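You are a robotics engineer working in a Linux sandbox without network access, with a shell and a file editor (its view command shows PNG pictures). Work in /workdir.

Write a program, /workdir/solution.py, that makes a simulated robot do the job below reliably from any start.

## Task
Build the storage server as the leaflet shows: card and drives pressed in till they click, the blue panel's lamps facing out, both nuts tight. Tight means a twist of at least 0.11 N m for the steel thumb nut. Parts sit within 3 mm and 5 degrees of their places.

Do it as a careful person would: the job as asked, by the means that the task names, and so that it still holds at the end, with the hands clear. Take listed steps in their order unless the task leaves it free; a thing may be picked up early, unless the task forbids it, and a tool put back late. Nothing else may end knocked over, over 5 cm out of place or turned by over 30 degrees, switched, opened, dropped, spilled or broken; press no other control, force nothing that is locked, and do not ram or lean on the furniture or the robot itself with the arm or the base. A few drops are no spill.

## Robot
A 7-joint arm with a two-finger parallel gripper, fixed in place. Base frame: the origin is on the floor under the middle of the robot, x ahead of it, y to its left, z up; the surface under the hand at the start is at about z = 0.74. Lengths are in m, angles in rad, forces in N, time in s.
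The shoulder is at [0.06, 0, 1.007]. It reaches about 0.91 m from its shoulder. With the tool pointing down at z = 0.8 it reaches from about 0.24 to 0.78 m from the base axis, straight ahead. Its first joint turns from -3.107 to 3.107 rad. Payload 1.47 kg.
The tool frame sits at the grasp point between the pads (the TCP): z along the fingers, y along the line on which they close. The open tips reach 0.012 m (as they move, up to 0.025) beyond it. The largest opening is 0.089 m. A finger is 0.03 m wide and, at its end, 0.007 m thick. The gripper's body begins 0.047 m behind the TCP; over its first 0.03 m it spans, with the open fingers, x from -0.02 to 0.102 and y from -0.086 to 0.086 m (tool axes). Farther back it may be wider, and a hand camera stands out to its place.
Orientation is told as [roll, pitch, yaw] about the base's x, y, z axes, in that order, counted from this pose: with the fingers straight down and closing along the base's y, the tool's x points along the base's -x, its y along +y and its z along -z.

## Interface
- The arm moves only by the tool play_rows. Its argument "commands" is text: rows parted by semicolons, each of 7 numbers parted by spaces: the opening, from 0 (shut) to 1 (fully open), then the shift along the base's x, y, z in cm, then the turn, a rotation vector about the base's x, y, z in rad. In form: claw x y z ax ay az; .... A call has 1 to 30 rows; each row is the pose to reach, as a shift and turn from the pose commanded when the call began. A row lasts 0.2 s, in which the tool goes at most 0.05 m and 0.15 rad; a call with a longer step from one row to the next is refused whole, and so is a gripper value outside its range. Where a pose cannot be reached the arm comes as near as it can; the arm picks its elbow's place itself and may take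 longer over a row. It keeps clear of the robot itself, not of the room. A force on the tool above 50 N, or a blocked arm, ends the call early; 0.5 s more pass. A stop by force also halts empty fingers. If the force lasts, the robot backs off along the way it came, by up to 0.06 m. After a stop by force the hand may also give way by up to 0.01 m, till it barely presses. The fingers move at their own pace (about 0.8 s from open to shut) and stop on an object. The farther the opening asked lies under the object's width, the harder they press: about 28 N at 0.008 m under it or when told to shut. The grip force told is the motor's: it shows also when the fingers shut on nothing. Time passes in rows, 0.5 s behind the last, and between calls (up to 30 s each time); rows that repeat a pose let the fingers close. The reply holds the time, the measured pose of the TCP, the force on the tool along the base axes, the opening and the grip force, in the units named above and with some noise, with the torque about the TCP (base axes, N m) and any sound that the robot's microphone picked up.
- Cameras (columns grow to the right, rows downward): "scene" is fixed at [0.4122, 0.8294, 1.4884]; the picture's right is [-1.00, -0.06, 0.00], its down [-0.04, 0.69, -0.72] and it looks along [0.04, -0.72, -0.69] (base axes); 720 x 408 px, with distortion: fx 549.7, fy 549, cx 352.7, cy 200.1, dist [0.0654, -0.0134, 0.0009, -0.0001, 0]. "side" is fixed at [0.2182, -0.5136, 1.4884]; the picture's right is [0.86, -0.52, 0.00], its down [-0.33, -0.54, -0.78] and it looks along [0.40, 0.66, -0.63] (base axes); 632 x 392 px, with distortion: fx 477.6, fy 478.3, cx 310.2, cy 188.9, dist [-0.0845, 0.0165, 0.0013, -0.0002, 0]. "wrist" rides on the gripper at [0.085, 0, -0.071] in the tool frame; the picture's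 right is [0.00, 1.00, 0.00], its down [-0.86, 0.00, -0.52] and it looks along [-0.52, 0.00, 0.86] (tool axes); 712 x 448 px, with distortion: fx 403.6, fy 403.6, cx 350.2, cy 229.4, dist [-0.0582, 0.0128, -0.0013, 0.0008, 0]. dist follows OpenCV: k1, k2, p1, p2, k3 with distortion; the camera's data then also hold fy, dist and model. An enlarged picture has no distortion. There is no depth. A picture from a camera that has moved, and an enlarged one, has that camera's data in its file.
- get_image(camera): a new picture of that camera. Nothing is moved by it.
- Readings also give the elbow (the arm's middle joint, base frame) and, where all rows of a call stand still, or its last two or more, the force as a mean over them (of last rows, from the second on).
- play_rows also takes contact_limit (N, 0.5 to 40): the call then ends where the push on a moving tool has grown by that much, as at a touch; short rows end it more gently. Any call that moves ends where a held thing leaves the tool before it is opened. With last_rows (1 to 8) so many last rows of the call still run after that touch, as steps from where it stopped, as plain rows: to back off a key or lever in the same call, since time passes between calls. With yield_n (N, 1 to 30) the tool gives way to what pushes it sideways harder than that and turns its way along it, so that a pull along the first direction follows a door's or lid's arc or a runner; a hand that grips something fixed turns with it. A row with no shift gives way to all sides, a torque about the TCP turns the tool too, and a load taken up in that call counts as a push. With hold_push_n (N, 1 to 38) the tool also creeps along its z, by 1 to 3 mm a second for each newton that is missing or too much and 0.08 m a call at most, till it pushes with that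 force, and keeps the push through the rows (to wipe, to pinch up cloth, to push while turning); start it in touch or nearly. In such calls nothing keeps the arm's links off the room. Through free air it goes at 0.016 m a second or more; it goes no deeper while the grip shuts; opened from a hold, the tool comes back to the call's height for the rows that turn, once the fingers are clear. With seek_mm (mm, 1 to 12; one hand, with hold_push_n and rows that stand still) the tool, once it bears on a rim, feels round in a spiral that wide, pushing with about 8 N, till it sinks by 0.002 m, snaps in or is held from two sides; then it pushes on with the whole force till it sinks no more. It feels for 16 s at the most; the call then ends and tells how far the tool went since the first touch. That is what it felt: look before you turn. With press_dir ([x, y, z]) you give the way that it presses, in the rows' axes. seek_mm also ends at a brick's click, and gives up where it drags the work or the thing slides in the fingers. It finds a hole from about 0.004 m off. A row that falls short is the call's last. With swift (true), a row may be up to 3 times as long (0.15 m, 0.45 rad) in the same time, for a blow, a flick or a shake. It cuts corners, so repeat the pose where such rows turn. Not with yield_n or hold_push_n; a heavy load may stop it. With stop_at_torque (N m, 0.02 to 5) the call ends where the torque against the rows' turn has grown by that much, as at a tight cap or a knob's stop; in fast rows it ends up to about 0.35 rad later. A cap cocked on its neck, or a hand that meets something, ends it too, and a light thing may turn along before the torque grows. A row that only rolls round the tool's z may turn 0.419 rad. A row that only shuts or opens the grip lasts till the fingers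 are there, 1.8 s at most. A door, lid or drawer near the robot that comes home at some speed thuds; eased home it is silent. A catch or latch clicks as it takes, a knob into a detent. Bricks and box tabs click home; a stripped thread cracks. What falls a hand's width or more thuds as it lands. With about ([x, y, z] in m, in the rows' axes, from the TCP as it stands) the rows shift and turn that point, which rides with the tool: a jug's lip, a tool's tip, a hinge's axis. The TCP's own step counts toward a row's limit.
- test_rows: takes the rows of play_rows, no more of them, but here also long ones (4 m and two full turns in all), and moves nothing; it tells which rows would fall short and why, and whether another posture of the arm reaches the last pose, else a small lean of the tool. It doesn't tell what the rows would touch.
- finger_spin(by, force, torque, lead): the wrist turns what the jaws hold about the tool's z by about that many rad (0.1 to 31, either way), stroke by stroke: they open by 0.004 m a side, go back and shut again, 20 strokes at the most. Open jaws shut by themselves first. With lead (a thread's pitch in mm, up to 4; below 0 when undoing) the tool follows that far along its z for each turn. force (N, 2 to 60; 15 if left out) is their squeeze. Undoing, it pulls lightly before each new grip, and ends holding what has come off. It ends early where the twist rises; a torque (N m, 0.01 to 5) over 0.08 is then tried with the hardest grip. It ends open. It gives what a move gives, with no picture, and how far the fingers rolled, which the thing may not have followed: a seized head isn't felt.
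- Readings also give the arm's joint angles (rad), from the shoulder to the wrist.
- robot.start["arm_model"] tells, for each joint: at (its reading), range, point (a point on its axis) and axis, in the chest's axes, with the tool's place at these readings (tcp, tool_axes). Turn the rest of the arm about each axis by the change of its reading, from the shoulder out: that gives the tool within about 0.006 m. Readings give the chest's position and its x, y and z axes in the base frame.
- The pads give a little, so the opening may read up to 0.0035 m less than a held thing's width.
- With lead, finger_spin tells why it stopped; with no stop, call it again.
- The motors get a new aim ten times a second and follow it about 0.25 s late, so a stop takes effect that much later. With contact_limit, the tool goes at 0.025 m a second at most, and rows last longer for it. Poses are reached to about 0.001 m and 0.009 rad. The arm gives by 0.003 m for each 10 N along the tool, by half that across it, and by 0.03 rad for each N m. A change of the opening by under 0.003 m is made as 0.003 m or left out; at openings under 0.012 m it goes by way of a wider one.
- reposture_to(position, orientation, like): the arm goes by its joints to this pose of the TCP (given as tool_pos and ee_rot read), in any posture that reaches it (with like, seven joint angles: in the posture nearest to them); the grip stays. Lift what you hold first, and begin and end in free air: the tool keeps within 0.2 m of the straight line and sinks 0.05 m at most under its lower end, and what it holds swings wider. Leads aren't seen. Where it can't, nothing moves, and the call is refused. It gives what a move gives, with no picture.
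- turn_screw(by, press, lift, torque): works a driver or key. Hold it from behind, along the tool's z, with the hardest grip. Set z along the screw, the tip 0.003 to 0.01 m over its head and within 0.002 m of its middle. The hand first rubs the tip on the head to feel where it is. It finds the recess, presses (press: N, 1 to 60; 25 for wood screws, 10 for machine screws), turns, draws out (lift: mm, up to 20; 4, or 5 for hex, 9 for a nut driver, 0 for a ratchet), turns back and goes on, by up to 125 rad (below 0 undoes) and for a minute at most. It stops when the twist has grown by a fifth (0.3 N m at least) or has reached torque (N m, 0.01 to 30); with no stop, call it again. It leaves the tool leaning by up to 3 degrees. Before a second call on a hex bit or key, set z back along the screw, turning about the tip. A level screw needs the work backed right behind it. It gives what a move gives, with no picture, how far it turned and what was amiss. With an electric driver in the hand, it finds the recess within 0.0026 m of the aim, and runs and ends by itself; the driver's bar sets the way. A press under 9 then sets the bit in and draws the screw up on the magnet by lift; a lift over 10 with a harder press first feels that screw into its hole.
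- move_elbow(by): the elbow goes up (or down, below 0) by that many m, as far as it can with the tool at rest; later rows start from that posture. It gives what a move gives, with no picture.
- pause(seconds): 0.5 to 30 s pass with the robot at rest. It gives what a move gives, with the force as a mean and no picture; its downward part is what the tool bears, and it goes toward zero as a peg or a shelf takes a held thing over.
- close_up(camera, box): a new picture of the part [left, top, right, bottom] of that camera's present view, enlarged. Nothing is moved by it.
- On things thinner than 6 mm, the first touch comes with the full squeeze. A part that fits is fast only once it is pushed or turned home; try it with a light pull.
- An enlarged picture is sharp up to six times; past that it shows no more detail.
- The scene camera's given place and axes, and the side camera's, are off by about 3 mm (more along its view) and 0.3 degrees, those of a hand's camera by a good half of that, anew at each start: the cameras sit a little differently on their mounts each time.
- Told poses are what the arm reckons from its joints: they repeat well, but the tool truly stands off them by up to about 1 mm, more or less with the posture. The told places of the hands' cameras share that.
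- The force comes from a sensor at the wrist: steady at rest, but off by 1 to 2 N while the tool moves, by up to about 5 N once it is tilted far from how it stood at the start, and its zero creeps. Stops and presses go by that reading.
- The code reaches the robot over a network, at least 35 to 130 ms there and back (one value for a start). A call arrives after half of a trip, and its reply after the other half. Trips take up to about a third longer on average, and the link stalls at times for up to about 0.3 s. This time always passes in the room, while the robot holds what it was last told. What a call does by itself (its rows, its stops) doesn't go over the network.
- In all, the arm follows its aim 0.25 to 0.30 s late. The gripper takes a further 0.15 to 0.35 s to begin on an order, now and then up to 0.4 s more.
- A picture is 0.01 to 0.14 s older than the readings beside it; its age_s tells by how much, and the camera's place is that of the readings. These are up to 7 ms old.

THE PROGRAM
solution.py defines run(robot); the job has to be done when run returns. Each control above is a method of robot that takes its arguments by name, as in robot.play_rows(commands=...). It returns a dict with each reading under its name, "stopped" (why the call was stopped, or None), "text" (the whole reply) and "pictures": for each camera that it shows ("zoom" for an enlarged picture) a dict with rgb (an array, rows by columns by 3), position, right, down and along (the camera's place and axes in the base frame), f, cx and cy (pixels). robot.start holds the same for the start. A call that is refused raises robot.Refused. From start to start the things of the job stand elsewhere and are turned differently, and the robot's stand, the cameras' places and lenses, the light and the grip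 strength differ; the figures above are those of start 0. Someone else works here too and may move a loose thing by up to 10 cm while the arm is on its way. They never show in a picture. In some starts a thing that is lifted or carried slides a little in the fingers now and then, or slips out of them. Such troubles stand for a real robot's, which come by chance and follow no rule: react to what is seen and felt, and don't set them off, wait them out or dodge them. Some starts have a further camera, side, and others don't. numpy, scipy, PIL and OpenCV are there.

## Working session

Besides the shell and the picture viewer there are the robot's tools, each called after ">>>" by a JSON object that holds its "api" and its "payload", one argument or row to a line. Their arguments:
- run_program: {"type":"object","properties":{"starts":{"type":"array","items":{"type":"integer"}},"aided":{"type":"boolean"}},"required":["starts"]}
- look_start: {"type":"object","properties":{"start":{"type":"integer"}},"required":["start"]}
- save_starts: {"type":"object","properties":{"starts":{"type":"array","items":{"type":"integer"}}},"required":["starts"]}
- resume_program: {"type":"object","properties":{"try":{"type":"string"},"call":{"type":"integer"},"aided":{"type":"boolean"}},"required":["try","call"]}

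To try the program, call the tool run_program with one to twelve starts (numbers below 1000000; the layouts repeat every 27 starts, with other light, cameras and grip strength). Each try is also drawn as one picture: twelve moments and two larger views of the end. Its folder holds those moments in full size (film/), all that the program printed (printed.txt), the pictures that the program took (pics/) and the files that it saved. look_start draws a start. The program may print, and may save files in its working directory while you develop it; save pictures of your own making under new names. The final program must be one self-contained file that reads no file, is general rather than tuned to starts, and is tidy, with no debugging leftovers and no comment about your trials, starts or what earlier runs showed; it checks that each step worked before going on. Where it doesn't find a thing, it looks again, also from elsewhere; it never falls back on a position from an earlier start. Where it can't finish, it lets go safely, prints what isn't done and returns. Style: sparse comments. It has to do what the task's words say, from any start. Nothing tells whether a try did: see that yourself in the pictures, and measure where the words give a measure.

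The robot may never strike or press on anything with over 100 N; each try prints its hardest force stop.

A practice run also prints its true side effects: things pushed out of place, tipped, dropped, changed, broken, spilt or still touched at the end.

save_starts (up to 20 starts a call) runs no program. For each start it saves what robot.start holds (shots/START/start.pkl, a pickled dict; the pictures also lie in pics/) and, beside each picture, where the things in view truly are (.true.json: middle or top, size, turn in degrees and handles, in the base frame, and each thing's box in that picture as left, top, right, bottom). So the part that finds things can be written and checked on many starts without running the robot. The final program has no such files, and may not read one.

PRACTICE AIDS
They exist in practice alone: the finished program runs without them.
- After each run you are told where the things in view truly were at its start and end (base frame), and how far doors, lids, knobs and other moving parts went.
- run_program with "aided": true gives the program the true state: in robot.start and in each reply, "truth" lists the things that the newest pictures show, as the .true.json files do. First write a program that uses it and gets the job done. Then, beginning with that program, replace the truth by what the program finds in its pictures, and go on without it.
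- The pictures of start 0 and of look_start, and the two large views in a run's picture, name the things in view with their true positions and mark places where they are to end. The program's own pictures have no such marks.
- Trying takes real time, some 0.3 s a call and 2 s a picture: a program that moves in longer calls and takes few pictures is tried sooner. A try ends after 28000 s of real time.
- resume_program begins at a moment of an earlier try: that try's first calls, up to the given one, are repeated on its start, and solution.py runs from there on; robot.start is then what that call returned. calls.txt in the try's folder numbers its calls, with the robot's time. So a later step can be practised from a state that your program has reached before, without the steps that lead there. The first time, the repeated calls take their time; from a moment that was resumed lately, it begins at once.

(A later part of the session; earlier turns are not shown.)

View /workdir/w/m1.png

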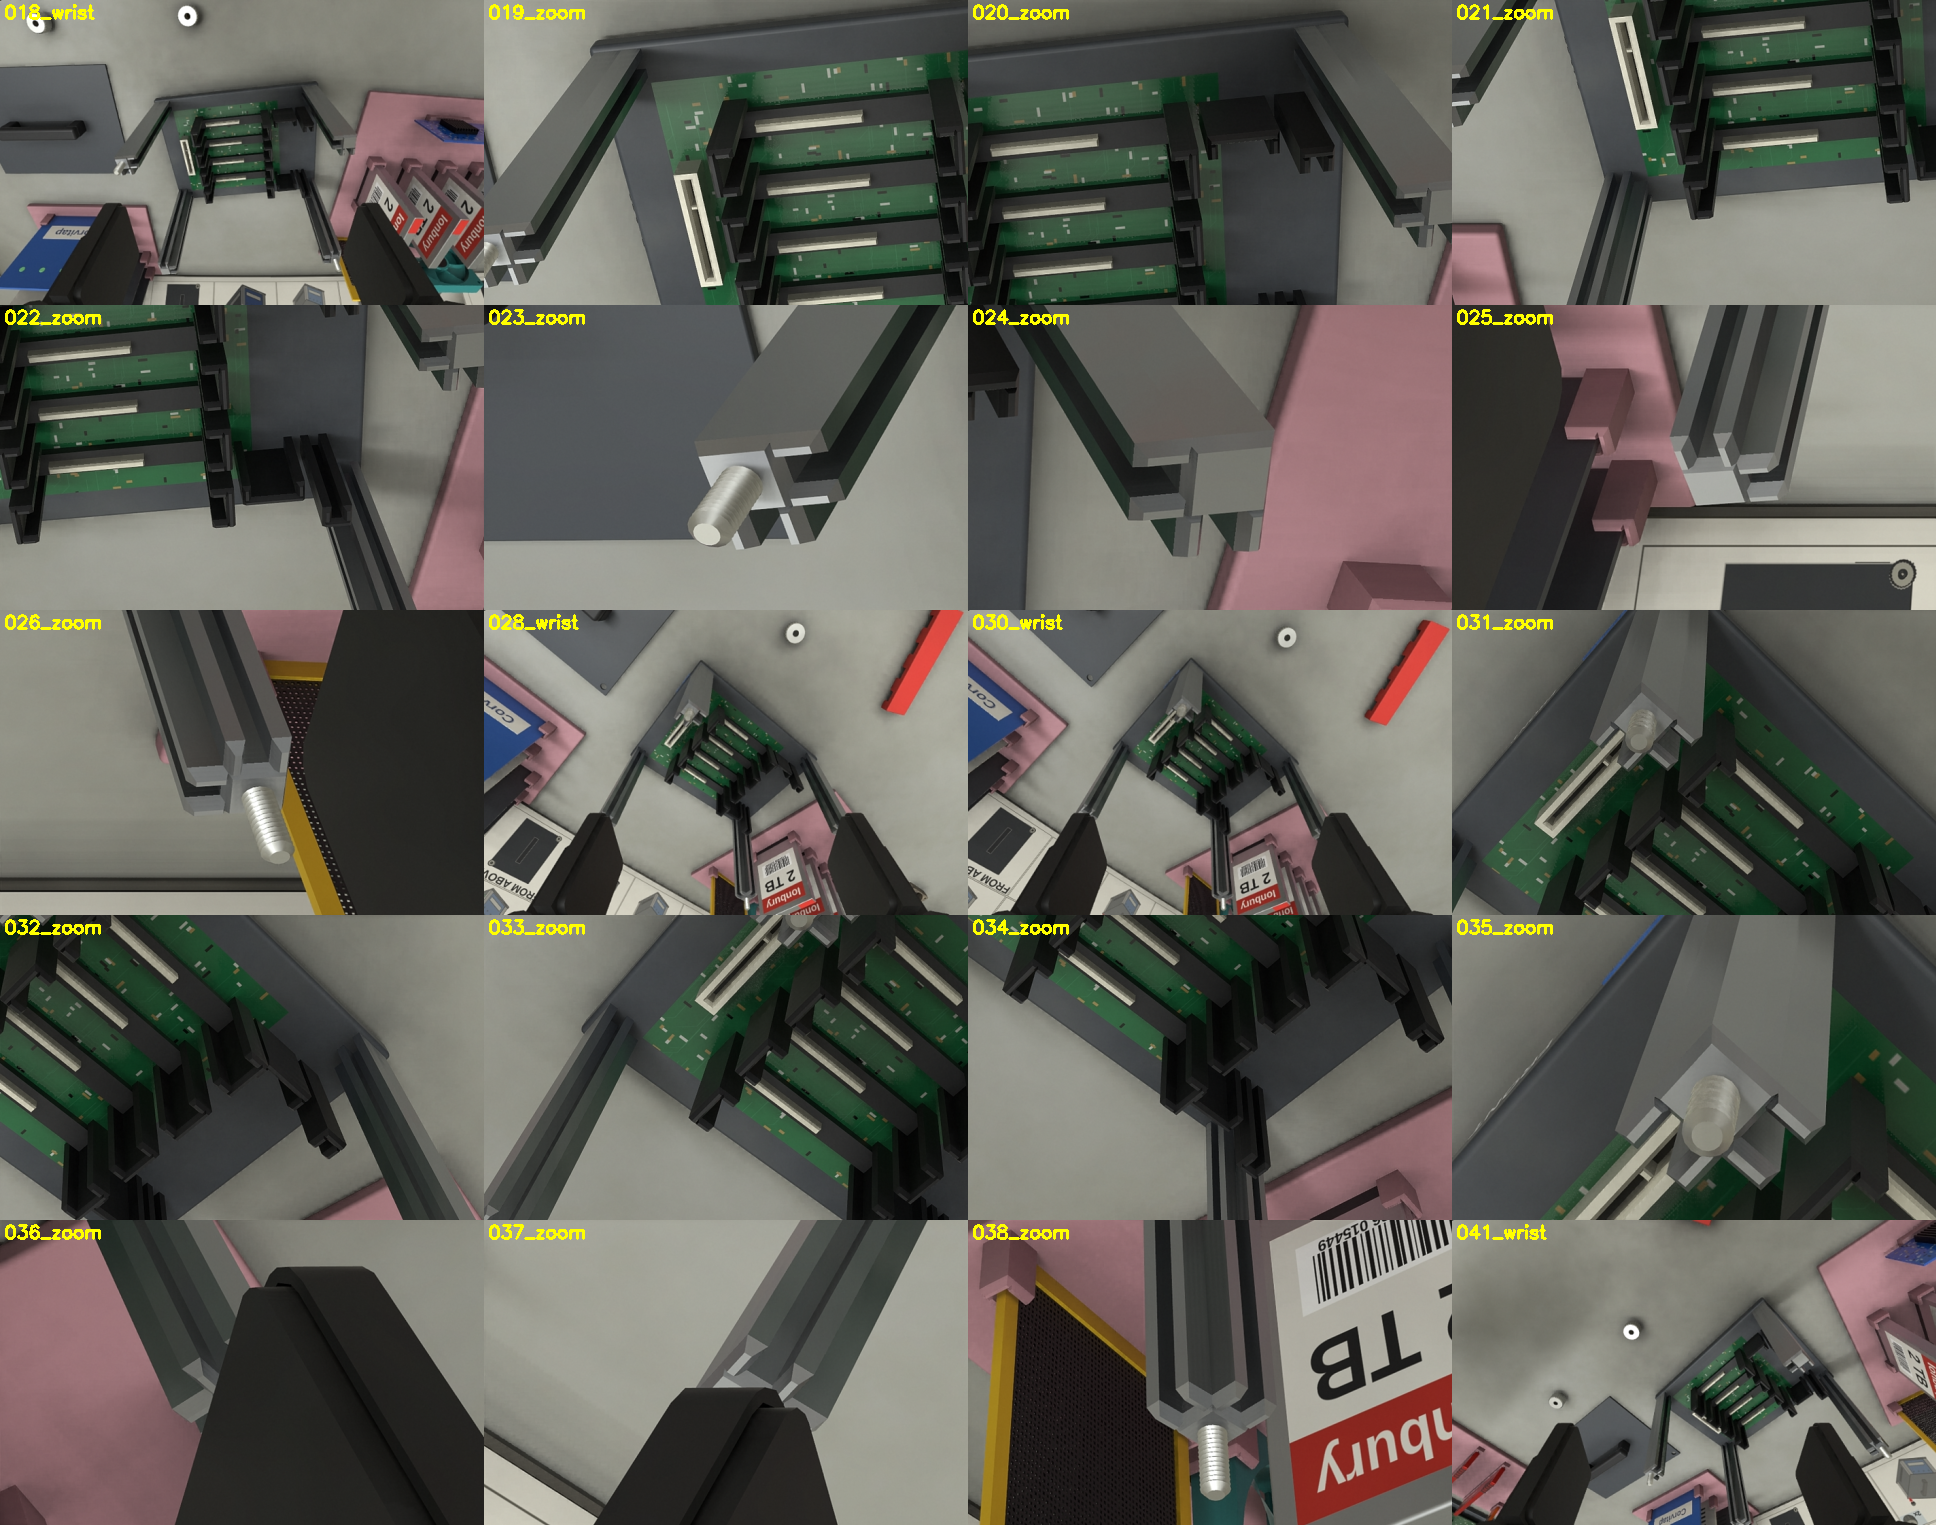

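```bash
cd /workdir; cat > w/base2.py <<'E'
import numpy as np, cv2, json, pickle
from scipy.spatial.transform import Rotation as Rot
R0=np.diag([-1.,1,-1])
CAM=np.array([0.085,0,-0.071]); LOOK=np.array([-0.5157,0,0.8568])
def rz(a): return Rot.from_euler('z',a).as_matrix()
def pose_of(r):
    return np.array(r['tool_pos'],float), Rot.from_euler('xyz',r['ee_rot']).as_matrix()@R0
def ori(yaw=0,pitch=0,roll=0):
    return Rot.from_euler('xyz',[roll,pitch,yaw]).as_matrix()@R0
def proj(pic,P):
    d=np.asarray(P,float)-pic['position']; z=d@pic['along']; x=d@pic['right']/z; y=d@pic['down']/z
    if 'dist' in pic:
        k1,k2,p1,p2,k3=pic['dist']; r2=x*x+y*y; s=1+k1*r2+k2*r2*r2
        x,y=x*s+2*p1*x*y+p2*(r2+2*x*x),y*s+p1*(r2+2*y*y)+2*p2*x*y
    return np.stack([pic['cx']+pic['f']*x,pic['cy']+pic.get('fy',pic['f'])*y],-1)
def az(p): return np.arctan2(p[1],p[0]-0.06)
def yaw_of(R): return np.arctan2(-R[0,1],R[1,1])
class Arm:
    def __init__(s,robot):
        s.r=robot; s.take(robot.start); s.g=min(1,robot.start['width']/0.089)
    def take(s,r):
        s.last=r; s.p,s.R=pose_of(r); return r
    def rows(s,L,**kw):
        return s.take(s.r.play_rows(commands=';'.join(' '.join('%.5f'%v for v in (g,*(np.array(d)*100),*w)) for g,d,w in L),**kw))
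    def rel(s,d=(0,0,0),w=(0,0,0),g=None,step=0.045,hold=0,**kw):
        d=np.array(d,float); w=np.array(w,float); s.g=s.g if g is None else g
        n=max(1,int(np.ceil(max(np.linalg.norm(d)/step,np.linalg.norm(w)/0.14))))
        return s.rows([(s.g,d*k/n,w*k/n) for k in list(range(1,n+1))+[n]*hold],**kw)
    def go(s,p,R=None,g=None,fine=0,**kw):
        p=np.array(p,float); R=s.R if R is None else R
        a0=(yaw_of(s.R)-az(s.p))%(2*np.pi)+az(s.p); a1=(yaw_of(R)-az(p))%(2*np.pi)+az(p)
        if abs(a1-a0)>2.5:
            s.rel((p-s.p)/2,[0,0,(a1-a0)/2],g,**kw)
        for k in range(1+fine):
            s.rel(p-s.p,Rot.from_matrix(R@s.R.T).as_rotvec(),g,**kw)
        s.e=(np.round((s.p-p)*1000,1),np.round(Rot.from_matrix(s.R@R.T).as_rotvec()*1000))
        return s.last
    def home(s,p,yaw):
        j7=np.pi-(yaw-az(p))%(2*np.pi)
        return s.take(s.r.reposture_to(position=list(p),orientation=[0,0,yaw],like=[az(p),0,0,1.8,0,1.5,j7]))
    def say(s,tag=''):
        r=s.last; print(tag,r['clock'],r['tool_pos'],r['ee_rot'],'F',r['force'],r['moment'],'w',r['width'],r['grasp_force'],'q',r['joint angles'],r['stopped'],[l for l in r['text'].split('\n') if l.split(':')[0] not in ('clock','tool_pos','ee_rot','force','moment','width','grasp_force','joint angles','elbow','chest position','chest axes',"joints allow a turn about the tool's z of")])
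def zoom(robot,pic,Q,z):
    u,v=proj(pic,Q); w,h=356/z,224/z
    u=np.clip(u,w,712-w); v=np.clip(v,h,448-h)
    return robot.close_up(camera='wrist',box=[int(u-w),int(v-h),int(u+w),int(v+h)])
def look(a,robot,P,dist,yaw,pitch,zooms=(),**kw):
    R=ori(yaw,pitch); p=np.array(P)-R@LOOK*dist-R@CAM
    r=a.go(p,R,hold=1,**kw)
    g=robot.get_image(camera='wrist'); pic=g['pictures']['wrist']
    print('look',a.e,r['joint angles'])
    for Q,z in zooms: zoom(robot,pic,Q,z)
    return g
E
cat w/base2.py > solution.py; cat >> solution.py <<'E'
def run(robot):
    a=Arm(robot)
    a.home([0.5,0.05,1.02],np.pi/2); a.say('home')
    for k in range(4):
        a.take(robot.pause(seconds=0.5)); a.say()
        p=robot.close_up(camera='wrist',box=[300,200,400,260])['pictures']['zoom']; print(p['position'],p['right'],p['along'])
    for P,y in (([0.65,0.3,0.98],2.0),([0.65,-0.1,0.98],4.0),([0.5,0.05,0.95],1.0)):
        for k in range(4):
            a.go(P,ori(y)); print(a.e)
        a.say()
    F=np.array([0.551,0.048,0.0]); fr=rz(np.radians(6))
    P=F+fr@[-0.09,0,0.95]
    a.go(P,ori(np.radians(186)),g=0); P[2]=0.77; a.go(P); a.say()
    P[2]=0.74; a.go(P,contact_limit=3); a.say('table')
    a.rel([0,0,0.003]); a.say()
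    a.rel(fr@[0.04,0,0],contact_limit=12); a.say('push')
    a.rel(fr@[-0.02,0,0]); a.rel([0,0,0.2])
    a.go([0.46,0.28,0.95]); a.go([0.46,0.28,0.7565]); a.say()
    a.rel([0.04,0,0],contact_limit=12); a.say('push rack')
    a.rel([-0.02,0,0]); a.rel([0,0,0.2])
E
```

```text
(no output)
```

>>> {"api": "run_program", "payload": {
  "starts": [6]
}}

```text
start 6: the program ran to its end; ended at 52 s after 34 calls; force stops 1, the hardest at 50 N; side effects: none; picture: runs/008_start6/film.png
truly, at the start (base frame, m): server frame middle [0.551, 0.048, 0.807], turned 6.0 degrees; server fan middle [0.71, 0.311, 0.788], turned -94.0 degrees; dust screen middle [0.704, 0.217, 0.796], turned -94.0 degrees; drive comb middle [0.343, 0.107, 0.748], turned 33.0 degrees; front panel middle [0.662, -0.165, 0.803], turned -90.0 degrees; vented panel middle [0.699, -0.165, 0.803], turned -90.0 degrees; side panel middle [0.736, -0.165, 0.803], turned -90.0 degrees; side panel middle [0.773, -0.165, 0.803], turned -90.0 degrees; server lid middle [0.526, -0.174, 0.754], turned 0.0 degrees; hard drive middle [0.611, 0.336, 0.798], turned -94.0 degrees; hard drive middle [0.608, 0.292, 0.798], turned -94.0 degrees; hard drive middle [0.606, 0.248, 0.798], turned -94.0 degrees; hard drive middle [0.603, 0.204, 0.798], turned -94.0 degrees; controller card middle [0.513, 0.276, 0.777], turned -94.0 degrees; steel thumb nut middle [0.415, 0.0, 0.747], turned -131.0 degrees; steel thumb nut middle [0.418, -0.141, 0.747], turned 0.0 degrees
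truly, at the end (base frame, m): server frame middle [0.552, 0.048, 0.807], turned 6.0 degrees; server fan middle [0.741, 0.308, 0.788], turned -95.0 degrees; dust screen middle [0.733, 0.215, 0.796], turned -95.0 degrees; drive comb middle [0.343, 0.107, 0.748], turned 33.0 degrees; front panel middle [0.662, -0.165, 0.803], turned -90.0 degrees; vented panel middle [0.699, -0.165, 0.803], turned -90.0 degrees; side panel middle [0.736, -0.165, 0.803], turned -90.0 degrees; side panel middle [0.773, -0.165, 0.803], turned -90.0 degrees; server lid middle [0.526, -0.174, 0.754], turned 0.0 degrees; hard drive middle [0.643, 0.336, 0.798], turned -95.0 degrees; hard drive middle [0.639, 0.292, 0.798], turned -95.0 degrees; hard drive middle [0.635, 0.248, 0.798], turned -95.0 degrees; hard drive middle [0.632, 0.204, 0.798], turned -95.0 degrees; controller card middle [0.544, 0.278, 0.777], turned -95.0 degrees; steel thumb nut middle [0.415, 0.0, 0.747], turned -131.0 degrees; steel thumb nut middle [0.418, -0.141, 0.747], turned 0.0 degrees
8 [0.6504, -0.1002, 0.981] [0.002, 0.002, -2.284] F [0.0, -0.3, 0.1] [0.04, 0.01, 0.0] w 0.0887 0.1 q [-0.401, 0.454, 0.307, 1.417, -0.138, 1.29, -0.942] None []
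(array([0.2, 1.4, 0. ]), array([-3., -1.,  4.]))
(array([-0.2, -0.9,  0.1]), array([ 6.,  3., -5.]))
(array([-0.7,  0.7, -0.1]), array([-4., -2.,  5.]))
(array([ 1. , -0.2, -0.1]), array([-4., -2., -3.]))
 31.0 [0.501, 0.0498, 0.9499] [-0.004, 0.002, 0.997] F [0.0, -0.1, 0.0] [0.01, 0.0, 0.0] w 0.0887 0.0 q [-0.094, -0.068, 0.204, 2.168, 0.012, 1.04, 2.248] None []
 36.6 [0.4615, 0.039, 0.7705] [0.007, -0.007, -3.035] F [-0.2, -0.2, -0.1] [0.03, -0.02, 0.01] w 0.0 22.9 q [0.042, 0.175, 0.054, 2.489, -0.033, 0.485, 0.019] None []
table 37.8 [0.4615, 0.039, 0.7648] [0.005, -0.004, -3.037] F [-0.5, -0.4, 1.5] [0.03, 0.0, 0.0] w 0.0 22.8 q [0.047, 0.192, 0.049, 2.491, -0.033, 0.463, 0.019] stopped in row 1: the force on the tool changed by as much as was asked; the commanded pose now lies on the row's line, as far along as the tool got ["stopped in row 1: the force on the tool changed by as much as was asked; the commanded pose now lies on the row's line, as far along as the tool got"]
 38.7 [0.4616, 0.039, 0.7677] [0.007, -0.004, -3.037] F [-0.2, -0.1, -0.2] [0.02, -0.03, -0.01] w 0.0 22.6 q [0.047, 0.183, 0.049, 2.492, -0.033, 0.471, 0.019] None []
push 40.1 [0.4707, 0.0396, 0.7678] [0.003, -0.009, -3.035] F [0.1, -0.2, 0.2] [0.04, 0.01, -0.01] w 0.0 22.7 q [0.044, 0.208, 0.051, 2.454, -0.03, 0.489, 0.014] stopped in row 1: the force on the tool changed by as much as was asked; the commanded pose now lies on the row's line, as far along as the tool got ["stopped in row 1: the force on the tool changed by as much as was asked; the commanded pose now lies on the row's line, as far along as the tool got"]
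 46.3 [0.4582, 0.2789, 0.7649] [0.007, -0.012, -3.035] F [-0.8, -0.6, 2.4] [0.04, -0.01, -0.01] w 0.0 22.3 q [0.321, 0.414, 0.288, 2.162, -0.202, 0.604, 0.649] stopped in row 5: the force on the tool passed its limit at 50 N (the readings are from after the stop); the commanded pose is now the measured one ['stops so far: 1, the hardest at 50 N', 'stopped in row 5: the force on the tool passed its limit at 50 N (the readings are from after the stop); the commanded pose is now the measured one']
push rack 48.5 [0.499, 0.2782, 0.7653] [0.007, 0.002, -3.035] F [-2.6, 0.0, 2.9] [0.04, -0.51, 0.05] w 0.0 22.2 q [0.312, 0.49, 0.262, 2.037, -0.218, 0.642, 0.614] None ['stops so far: 1, the hardest at 50 N']
```

```bash
cd /workdir; cat $(ls -d runs/* | tail -1)/printed.txt
```

```text
home 5.7 [0.4998, 0.0496, 1.02] [0.0, 0.0, 1.573] F [0.0, 0.0, 0.2] [0.0, 0.01, 0.01] w 0.0887 0.1 q [0.182, -0.119, -0.066, 2.019, -0.009, 1.241, 1.688] None []
 6.7 [0.4997, 0.0499, 1.0202] [0.0, 0.0, 1.574] F [0.0, 0.1, 0.0] [-0.01, 0.01, 0.0] w 0.0887 0.1 q [0.183, -0.12, -0.065, 2.019, -0.009, 1.241, 1.688] None ['mean force: [0.0, 0.04, 0.07]']
[ 0.5003 -0.0351  1.0903] [-1.0e+00 -3.6e-03 -8.0e-04] [-0.0012  0.5175 -0.8557]
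 8.0 [0.4997, 0.0499, 1.0201] [0.0, 0.0, 1.574] F [0.0, 0.0, 0.2] [-0.01, 0.0, 0.0] w 0.0887 0.0 q [0.183, -0.12, -0.065, 2.019, -0.009, 1.241, 1.688] None ['mean force: [0.02, 0.04, 0.06]']
[ 0.5003 -0.0352  1.0903] [-1.0e+00 -3.6e-03 -7.0e-04] [-0.0012  0.5174 -0.8558]
 9.2 [0.4997, 0.0499, 1.0201] [0.0, 0.0, 1.574] F [-0.1, 0.0, -0.1] [0.0, -0.02, 0.0] w 0.0887 0.1 q [0.183, -0.12, -0.065, 2.019, -0.009, 1.241, 1.688] None ['mean force: [0.01, 0.03, 0.08]']
[ 0.5003 -0.0352  1.0903] [-1.0e+00 -3.6e-03 -7.0e-04] [-0.0012  0.5174 -0.8557]
 10.3 [0.4997, 0.0499, 1.0201] [0.0, 0.0, 1.574] F [0.1, 0.0, 0.1] [0.0, 0.01, 0.0] w 0.0887 0.1 q [0.183, -0.12, -0.065, 2.019, -0.009, 1.241, 1.688] None ['mean force: [-0.01, 0.01, 0.08]']
[ 0.5003 -0.0352  1.0903] [-1.0e+00 -3.6e-03 -7.0e-04] [-0.0012  0.5174 -0.8557]
(array([ 0.3,  0.4, -0.1]), array([ 1.,  3., -3.]))
(array([-0.6, -0.4,  0. ]), array([ 1.,  3., -3.]))
(array([0.2, 0. , 0.4]), array([-3., -9.,  5.]))
(array([ 0.7,  0. , -0.6]), array([ 1.,  3., -3.]))
 16.6 [0.6507, 0.3, 0.9794] [0.002, -0.002, 1.997] F [0.0, 0.0, -0.1] [0.0, -0.01, 0.0] w 0.0887 0.0 q [0.384, 0.754, 0.166, 0.929, -0.11, 1.468, 1.662] None []
(array([-0.2,  1. ,  0.2]), array([ 2., -1.,  7.]))
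(array([-0.5, -0.7, -0.2]), array([ 0., -3., -3.]))
(array([ 0.2, -0.3, -0.5]), array([-3.,  8., -3.]))
(array([ 0.4, -0.2,  1. ]), array([ 0., -3., -1.]))
 22.8 [0.6504, -0.1002, 0.981] [0.002, 0.002, -2.284] F [0.0, -0.3, 0.1] [0.04, 0.01, 0.0] w 0.0887 0.1 q [-0.401, 0.454, 0.307, 1.417, -0.138, 1.29, -0.942] None []
(array([0.2, 1.4, 0. ]), array([-3., -1.,  4.]))
(array([-0.2, -0.9,  0.1]), array([ 6.,  3., -5.]))
(array([-0.7,  0.7, -0.1]), array([-4., -2.,  5.]))
(array([ 1. , -0.2, -0.1]), array([-4., -2., -3.]))
 31.0 [0.501, 0.0498, 0.9499] [-0.004, 0.002, 0.997] F [0.0, -0.1, 0.0] [0.01, 0.0, 0.0] w 0.0887 0.0 q [-0.094, -0.068, 0.204, 2.168, 0.012, 1.04, 2.248] None []
 36.6 [0.4615, 0.039, 0.7705] [0.007, -0.007, -3.035] F [-0.2, -0.2, -0.1] [0.03, -0.02, 0.01] w 0.0 22.9 q [0.042, 0.175, 0.054, 2.489, -0.033, 0.485, 0.019] None []
table 37.8 [0.4615, 0.039, 0.7648] [0.005, -0.004, -3.037] F [-0.5, -0.4, 1.5] [0.03, 0.0, 0.0] w 0.0 22.8 q [0.047, 0.192, 0.049, 2.491, -0.033, 0.463, 0.019] stopped in row 1: the force on the tool changed by as much as was asked; the commanded pose now lies on the row's line, as far along as the tool got ["stopped in row 1: the force on the tool changed by as much as was asked; the commanded pose now lies on the row's line, as far along as the tool got"]
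 38.7 [0.4616, 0.039, 0.7677] [0.007, -0.004, -3.037] F [-0.2, -0.1, -0.2] [0.02, -0.03, -0.01] w 0.0 22.6 q [0.047, 0.183, 0.049, 2.492, -0.033, 0.471, 0.019] None []
push 40.1 [0.4707, 0.0396, 0.7678] [0.003, -0.009, -3.035] F [0.1, -0.2, 0.2] [0.04, 0.01, -0.01] w 0.0 22.7 q [0.044, 0.208, 0.051, 2.454, -0.03, 0.489, 0.014] stopped in row 1: the force on the tool changed by as much as was asked; the commanded pose now lies on the row's line, as far along as the tool got ["stopped in row 1: the force on the tool changed by as much as was asked; the commanded pose now lies on the row's line, as far along as the tool got"]
 46.3 [0.4582, 0.2789, 0.7649] [0.007, -0.012, -3.035] F [-0.8, -0.6, 2.4] [0.04, -0.01, -0.01] w 0.0 22.3 q [0.321, 0.414, 0.288, 2.162, -0.202, 0.604, 0.649] stopped in row 5: the force on the tool passed its limit at 50 N (the readings are from after the stop); the commanded pose is now the measured one ['stops so far: 1, the hardest at 50 N', 'stopped in row 5: the force on the tool passed its limit at 50 N (the readings are from after the stop); the commanded pose is now the measured one']
push rack 48.5 [0.499, 0.2782, 0.7653] [0.007, 0.002, -3.035] F [-2.6, 0.0, 2.9] [0.04, -0.51, 0.05] w 0.0 22.2 q [0.312, 0.49, 0.262, 2.037, -0.218, 0.642, 0.614] None ['stops so far: 1, the hardest at 50 N']
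```

```bash
cd /workdir; cat w/base2.py > solution.py; cat >> solution.py <<'E'
def run(robot):
    a=Arm(robot)
    a.home([0.55,0.05,0.98],np.pi/2)
    p0,Rr=a.p.copy(),a.R.copy(); c=np.zeros(3)
    def st(d,tag='',**kw):
        nonlocal c
        a.rel(d,**kw); c=c+d
        print(tag,np.round(c*1000,1),np.round((a.p-p0-c)*1000,1),np.round(Rot.from_matrix(a.R@Rr.T).as_rotvec()*1000),a.last['joint angles'])
    for k in range(3): st(np.zeros(3),'zero')
    for k in range(8): st(np.array([0.0002,0,0]),'x')
    for k in range(8): st(np.array([-0.0002,0,0]),'-x')
    for k in range(6): st(np.array([0,0.0002,0]),'y')
    for k in range(6): st(np.array([0,-0.0002,0]),'-y')
    for k in range(3):
        st(np.array([0,0,0.02]),'up'); st(np.array([0,0,-0.02]),'down')
    for k in range(3):
        st(np.array([0,0,0.02]),'up slow',step=0.002,hold=3); st(np.array([0,0,-0.02]),'down slow',step=0.002,hold=3)
    for k in range(8): st(np.array([0,0,-0.002]),'-z')
    a.take(robot.pause(seconds=2)); print(np.round((a.p-p0-c)*1000,1))
    F=np.array([0.551,0.048,0.0]); fr=rz(np.radians(6))
    P=F+fr@[-0.09,0,0.95]
    a.go(P,ori(np.radians(186)),g=0); P[2]=0.78; a.go(P);P[2]=0.7675; a.go(P); a.say()
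    for k in range(10):
        a.rel(fr@[0.003,0,0],hold=2); a.say('push')
    a.rel(fr@[-0.02,0,0]); a.rel([0,0,0.2])
E
```

```text
(no output)
```

>>> {"api": "run_program", "payload": {
  "starts": [6]
}}

```text
start 6: the program ran to its end; ended at 86 s after 68 calls; force stops 0; side effects: none; picture: runs/009_start6/film.png
truly, at the start (base frame, m): server frame middle [0.551, 0.048, 0.807], turned 6.0 degrees; server fan middle [0.71, 0.311, 0.788], turned -94.0 degrees; dust screen middle [0.704, 0.217, 0.796], turned -94.0 degrees; drive comb middle [0.343, 0.107, 0.748], turned 33.0 degrees; front panel middle [0.662, -0.165, 0.803], turned -90.0 degrees; vented panel middle [0.699, -0.165, 0.803], turned -90.0 degrees; side panel middle [0.736, -0.165, 0.803], turned -90.0 degrees; side panel middle [0.773, -0.165, 0.803], turned -90.0 degrees; server lid middle [0.526, -0.174, 0.754], turned 0.0 degrees; hard drive middle [0.611, 0.336, 0.798], turned -94.0 degrees; hard drive middle [0.608, 0.292, 0.798], turned -94.0 degrees; hard drive middle [0.606, 0.248, 0.798], turned -94.0 degrees; hard drive middle [0.603, 0.204, 0.798], turned -94.0 degrees; controller card middle [0.513, 0.276, 0.777], turned -94.0 degrees; steel thumb nut middle [0.415, 0.0, 0.747], turned -131.0 degrees; steel thumb nut middle [0.418, -0.141, 0.747], turned 0.0 degrees
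truly, at the end (base frame, m): server frame middle [0.567, 0.05, 0.807], turned 6.0 degrees; server fan middle [0.71, 0.311, 0.788], turned -94.0 degrees; dust screen middle [0.704, 0.217, 0.796], turned -94.0 degrees; drive comb middle [0.343, 0.107, 0.748], turned 33.0 degrees; front panel middle [0.662, -0.165, 0.803], turned -90.0 degrees; vented panel middle [0.699, -0.165, 0.803], turned -90.0 degrees; side panel middle [0.736, -0.165, 0.803], turned -90.0 degrees; side panel middle [0.773, -0.165, 0.803], turned -90.0 degrees; server lid middle [0.526, -0.174, 0.754], turned 0.0 degrees; hard drive middle [0.611, 0.336, 0.798], turned -94.0 degrees; hard drive middle [0.608, 0.292, 0.798], turned -94.0 degrees; hard drive middle [0.606, 0.248, 0.798], turned -94.0 degrees; hard drive middle [0.603, 0.204, 0.798], turned -94.0 degrees; controller card middle [0.513, 0.276, 0.777], turned -94.0 degrees; steel thumb nut middle [0.415, 0.0, 0.747], turned -131.0 degrees; steel thumb nut middle [0.418, -0.141, 0.747], turned 0.0 degrees
-0.5] [ 1.  0. -1.] [0.129, 0.079, -0.026, 1.944, -0.002, 1.119, 1.672]
-z [  0.   0. -14.] [-0.4  0.3 -0.8] [ 1.  2. -1.] [0.129, 0.079, -0.026, 1.951, -0.002, 1.114, 1.67]
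-z [  0.   0. -16.] [ 0.1  0.5 -0.6] [ 1.  2. -1.] [0.129, 0.082, -0.026, 1.953, -0.002, 1.108, 1.672]
[ 0.1  0.5 -0.6]
 70.7 [0.4615, 0.039, 0.767] [0.002, -0.002, -3.039] F [-0.2, 0.0, 0.1] [-0.01, -0.02, 0.0] w 0.0 22.1 q [0.154, 0.185, -0.054, 2.492, 0.019, 0.468, -0.019] None []
push 72.0 [0.4648, 0.0393, 0.7673] [0.002, -0.002, -3.039] F [-0.1, -0.1, 0.1] [0.01, -0.01, 0.0] w 0.0 22.8 q [0.154, 0.192, -0.054, 2.482, 0.021, 0.471, -0.021] None ['mean force: [-0.04, -0.14, 0.06]']
push 73.2 [0.4673, 0.0395, 0.7672] [0.002, -0.002, -3.039] F [0.0, 0.0, 0.0] [0.0, 0.0, 0.0] w 0.0 22.8 q [0.154, 0.199, -0.054, 2.471, 0.021, 0.475, -0.021] None ['mean force: [-0.04, -0.1, -0.06]']
push 74.4 [0.47, 0.0397, 0.7671] [0.002, -0.004, -3.039] F [-2.1, -0.6, 0.2] [0.01, 0.04, 0.0] w 0.0 22.2 q [0.154, 0.206, -0.054, 2.461, 0.021, 0.48, -0.021] None ['mean force: [-1.67, -0.45, 0.48]']
push 75.7 [0.4701, 0.0397, 0.7671] [0.002, -0.009, -3.039] F [-7.6, -1.0, 3.4] [0.02, 0.06, 0.0] w 0.0 21.9 q [0.152, 0.208, -0.054, 2.456, 0.021, 0.487, -0.023] None ['mean force: [-7.56, -0.94, 3.44]']
push 77.0 [0.4702, 0.0397, 0.767] [0.002, -0.014, -3.039] F [-13.9, -1.5, 6.9] [0.04, 0.08, 0.01] w 0.0 21.9 q [0.152, 0.211, -0.054, 2.449, 0.021, 0.496, -0.023] None ['mean force: [-13.86, -1.45, 6.8]']
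push 78.2 [0.4731, 0.0397, 0.7657] [0.0, -0.015, -3.039] F [-12.9, -1.3, 4.1] [0.02, 0.11, 0.01] w 0.0 21.7 q [0.152, 0.223, -0.052, 2.438, 0.023, 0.497, -0.024] None ['mean force: [-13.45, -1.34, 4.74]']
push 79.5 [0.4765, 0.0399, 0.7653] [0.002, -0.015, -3.039] F [-11.6, -1.8, 2.5] [0.02, 0.1, 0.01] w 0.0 22.1 q [0.152, 0.232, -0.052, 2.426, 0.023, 0.501, -0.023] None ['mean force: [-12.42, -1.68, 3.76]']
push 80.7 [0.4798, 0.0405, 0.7654] [0.002, -0.014, -3.039] F [-10.0, -1.9, 1.1] [0.03, 0.11, 0.0] w 0.0 22.1 q [0.152, 0.241, -0.052, 2.414, 0.023, 0.504, -0.023] None ['mean force: [-10.29, -1.84, 1.57]']
push 82.0 [0.4821, 0.0407, 0.7654] [0.002, -0.017, -3.038] F [-12.4, -1.6, 3.1] [0.0, 0.11, 0.01] w 0.0 22.2 q [0.15, 0.246, -0.052, 2.403, 0.024, 0.51, -0.024] None ['mean force: [-12.44, -1.26, 3.59]']
push 83.2 [0.4856, 0.0411, 0.7652] [0.002, -0.015, -3.038] F [-11.1, -2.1, 2.2] [0.05, 0.09, 0.0] w 0.0 21.9 q [0.15, 0.255, -0.052, 2.391, 0.024, 0.511, -0.024] None ['mean force: [-11.21, -1.65, 1.97]']
```

```bash
cd /workdir; cat $(ls -d runs/* | tail -1)/printed.txt | cut -c1-150 | head -53
```

```text
zero [0. 0. 0.] [-0.1  0.1  0. ] [0. 0. 0.] [0.131, 0.068, -0.03, 1.922, -0.002, 1.154, 1.67]
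zero [0. 0. 0.] [-0.1  0.1  0. ] [0. 0. 0.] [0.131, 0.068, -0.03, 1.922, -0.002, 1.154, 1.67]
zero [0. 0. 0.] [-0.1  0.   0. ] [0. 0. 0.] [0.131, 0.068, -0.03, 1.922, -0.002, 1.154, 1.67]
x [0.2 0.  0. ] [-0.3  0.   0. ] [0. 0. 0.] [0.131, 0.068, -0.03, 1.922, -0.002, 1.154, 1.67]
x [0.4 0.  0. ] [-0.5  0.   0. ] [0. 0. 0.] [0.131, 0.068, -0.03, 1.922, -0.002, 1.154, 1.67]
x [0.6 0.  0. ] [ 0.2  0.8 -0.2] [0. 0. 0.] [0.133, 0.072, -0.03, 1.918, -0.002, 1.154, 1.672]
x [0.8 0.  0. ] [-0.   0.7 -0.2] [0. 0. 0.] [0.133, 0.072, -0.03, 1.918, -0.002, 1.154, 1.672]
x [1. 0. 0.] [-0.2  0.7 -0.2] [0. 0. 0.] [0.133, 0.072, -0.03, 1.918, -0.002, 1.154, 1.672]
x [1.2 0.  0. ] [-0.4  0.7 -0.2] [0. 0. 0.] [0.133, 0.072, -0.03, 1.918, -0.002, 1.154, 1.672]
x [1.4 0.  0. ] [-0.6  0.7 -0.2] [0. 0. 0.] [0.133, 0.072, -0.03, 1.918, -0.002, 1.154, 1.672]
x [1.6 0.  0. ] [0.1 1.1 0. ] [0. 0. 0.] [0.133, 0.075, -0.03, 1.915, -0.002, 1.155, 1.672]
-x [1.4 0.  0. ] [0.3 1.  0.1] [0. 0. 0.] [0.133, 0.073, -0.03, 1.915, -0.002, 1.154, 1.672]
-x [1.2 0.  0. ] [-0.4  0.6 -0.2] [0. 0. 0.] [0.133, 0.072, -0.03, 1.918, -0.002, 1.154, 1.672]
-x [1. 0. 0.] [-0.3  0.7 -0.2] [0. 0. 0.] [0.133, 0.072, -0.03, 1.918, -0.002, 1.154, 1.672]
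-x [0.8 0.  0. ] [-0.1  0.6 -0.2] [0. 0. 0.] [0.133, 0.072, -0.03, 1.918, -0.002, 1.154, 1.672]
-x [0.6 0.  0. ] [ 0.1  0.6 -0.2] [0. 0. 0.] [0.133, 0.072, -0.03, 1.918, -0.002, 1.154, 1.672]
-x [0.4 0.  0. ] [ 0.3  0.7 -0.2] [0. 0. 0.] [0.133, 0.072, -0.03, 1.918, -0.002, 1.154, 1.672]
-x [0.2 0.  0. ] [ 0.5  0.6 -0.2] [0. 0. 0.] [0.133, 0.072, -0.03, 1.918, -0.002, 1.154, 1.672]
-x [0. 0. 0.] [-0.   0.3 -0.2] [0. 0. 0.] [0.131, 0.068, -0.03, 1.922, -0.002, 1.154, 1.67]
y [0.  0.2 0. ] [-0.   0.2 -0.2] [0. 0. 0.] [0.131, 0.068, -0.03, 1.922, -0.002, 1.154, 1.67]
y [0.  0.4 0. ] [-0.  -0.  -0.2] [0. 0. 0.] [0.131, 0.068, -0.03, 1.922, -0.002, 1.154, 1.67]
y [0.  0.6 0. ] [-0.6  0.7 -1.4] [-0.  2.  1.] [0.133, 0.068, -0.028, 1.925, -0.002, 1.15, 1.674]
y [0.  0.8 0. ] [-0.6  0.4 -1.3] [0. 0. 0.] [0.133, 0.068, -0.028, 1.925, -0.002, 1.15, 1.674]
y [0. 1. 0.] [-0.6  0.2 -1.3] [0. 0. 0.] [0.133, 0.068, -0.028, 1.925, -0.002, 1.15, 1.674]
y [0.  1.2 0. ] [-0.6 -0.  -1.3] [0. 0. 0.] [0.133, 0.068, -0.028, 1.925, -0.002, 1.15, 1.674]
-y [0. 1. 0.] [-0.6  0.2 -1.3] [0. 0. 0.] [0.133, 0.068, -0.028, 1.925, -0.002, 1.15, 1.674]
-y [0.  0.8 0. ] [-0.6  0.4 -1.3] [0. 0. 0.] [0.133, 0.068, -0.028, 1.925, -0.002, 1.15, 1.674]
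-y [0.  0.6 0. ] [-0.6  0.6 -1.3] [0. 0. 0.] [0.133, 0.068, -0.028, 1.925, -0.002, 1.15, 1.674]
-y [0.  0.4 0. ] [-0.6  0.8 -1.3] [0. 0. 0.] [0.133, 0.068, -0.028, 1.925, -0.002, 1.15, 1.674]
-y [0.  0.2 0. ] [-0.6  1.  -1.3] [0. 0. 0.] [0.133, 0.068, -0.028, 1.925, -0.002, 1.15, 1.674]
-y [0. 0. 0.] [ 0.1  0.1 -1. ] [0. 0. 0.] [0.131, 0.068, -0.03, 1.923, -0.002, 1.15, 1.67]
up [ 0.  0. 20.] [-0.9  0.1 -1.3] [-0.  2. -0.] [0.131, 0.056, -0.03, 1.881, -0.002, 1.206, 1.67]
down [0. 0. 0.] [ 0.1  0.2 -0.2] [0. 0. 0.] [0.131, 0.068, -0.03, 1.922, -0.002, 1.152, 1.67]
up [ 0.  0. 20.] [-0.   0.5 -1. ] [1. 2. 1.] [0.131, 0.058, -0.03, 1.878, -0.002, 1.208, 1.672]
down [0. 0. 0.] [-0.3  0.1 -0.9] [1. 2. 1.] [0.131, 0.068, -0.03, 1.923, -0.002, 1.152, 1.67]
up [ 0.  0. 20.] [-0.2  0.4 -1.3] [1. 2. 1.] [0.131, 0.058, -0.028, 1.88, -0.002, 1.206, 1.672]
down [0. 0. 0.] [ 0.3  0.5 -0.4] [ 1.  0. -1.] [0.131, 0.07, -0.028, 1.92, -0.002, 1.152, 1.672]
up slow [ 0.  0. 20.] [-0.2  0.4 -0.9] [ 1.  0. -1.] [0.131, 0.056, -0.028, 1.88, -0.002, 1.206, 1.672]
down slow [0. 0. 0.] [-0.1  0.6 -1. ] [ 1.  0. -1.] [0.131, 0.07, -0.028, 1.923, -0.002, 1.15, 1.672]
up slow [ 0.  0. 20.] [-0.2  0.3 -0.4] [ 1.  0. -1.] [0.129, 0.058, -0.028, 1.878, -0.002, 1.208, 1.672]
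down slow [0. 0. 0.] [ 0.2  0.6 -1. ] [ 1.  0. -1.] [0.129, 0.07, -0.028, 1.922, -0.002, 1.152, 1.672]
up slow [ 0.  0. 20.] [-0.5  0.4 -0.6] [ 1.  0. -1.] [0.129, 0.056, -0.028, 1.878, -0.002, 1.208, 1.672]
down slow [0. 0. 0.] [-0.1  0.5 -0.4] [ 1.  0. -1.] [0.129, 0.068, -0.026, 1.922, -0.002, 1.154, 1.672]
-z [ 0.  0. -2.] [ 0.2  0.5 -0.5] [ 1.  2. -1.] [0.129, 0.072, -0.026, 1.925, -0.002, 1.148, 1.672]
-z [ 0.  0. -4.] [ 0.1  0.5 -0.5] [ 1.  2. -1.] [0.129, 0.072, -0.026, 1.929, -0.002, 1.141, 1.672]
-z [ 0.  0. -6.] [ 0.3  0.7 -0.9] [ 1.  2. -1.] [0.129, 0.075, -0.026, 1.934, -0.002, 1.136, 1.672]
-z [ 0.  0. -8.] [ 0.2  0.6 -0.9] [ 1.  0. -1.] [0.129, 0.075, -0.026, 1.937, -0.002, 1.129, 1.672]
-z [  0.   0. -10.] [ 0.4  0.3 -1.1] [ 1.  2. -1.] [0.129, 0.079, -0.026, 1.941, -0.002, 1.124, 1.672]
-z [  0.   0. -12.] [ 0.3  0.4 -0.5] [ 1.  0. -1.] [0.129, 0.079, -0.026, 1.944, -0.002, 1.119, 1.672]
-z [  0.   0. -14.] [-0.4  0.3 -0.8] [ 1.  2. -1.] [0.129, 0.079, -0.026, 1.951, -0.002, 1.114, 1.67]
-z [  0.   0. -16.] [ 0.1  0.5 -0.6] [ 1.  2. -1.] [0.129, 0.082, -0.026, 1.953, -0.002, 1.108, 1.672]
[ 0.1  0.5 -0.6]
 70.7 [0.4615, 0.039, 0.767] [0.002, -0.002, -3.039] F [-0.2, 0.0, 0.1] [-0.01, -0.02, 0.0] w 0.0 22.1 q [0.154, 0.185, -0.054, 2.492, 0.019, 0.468, -
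```

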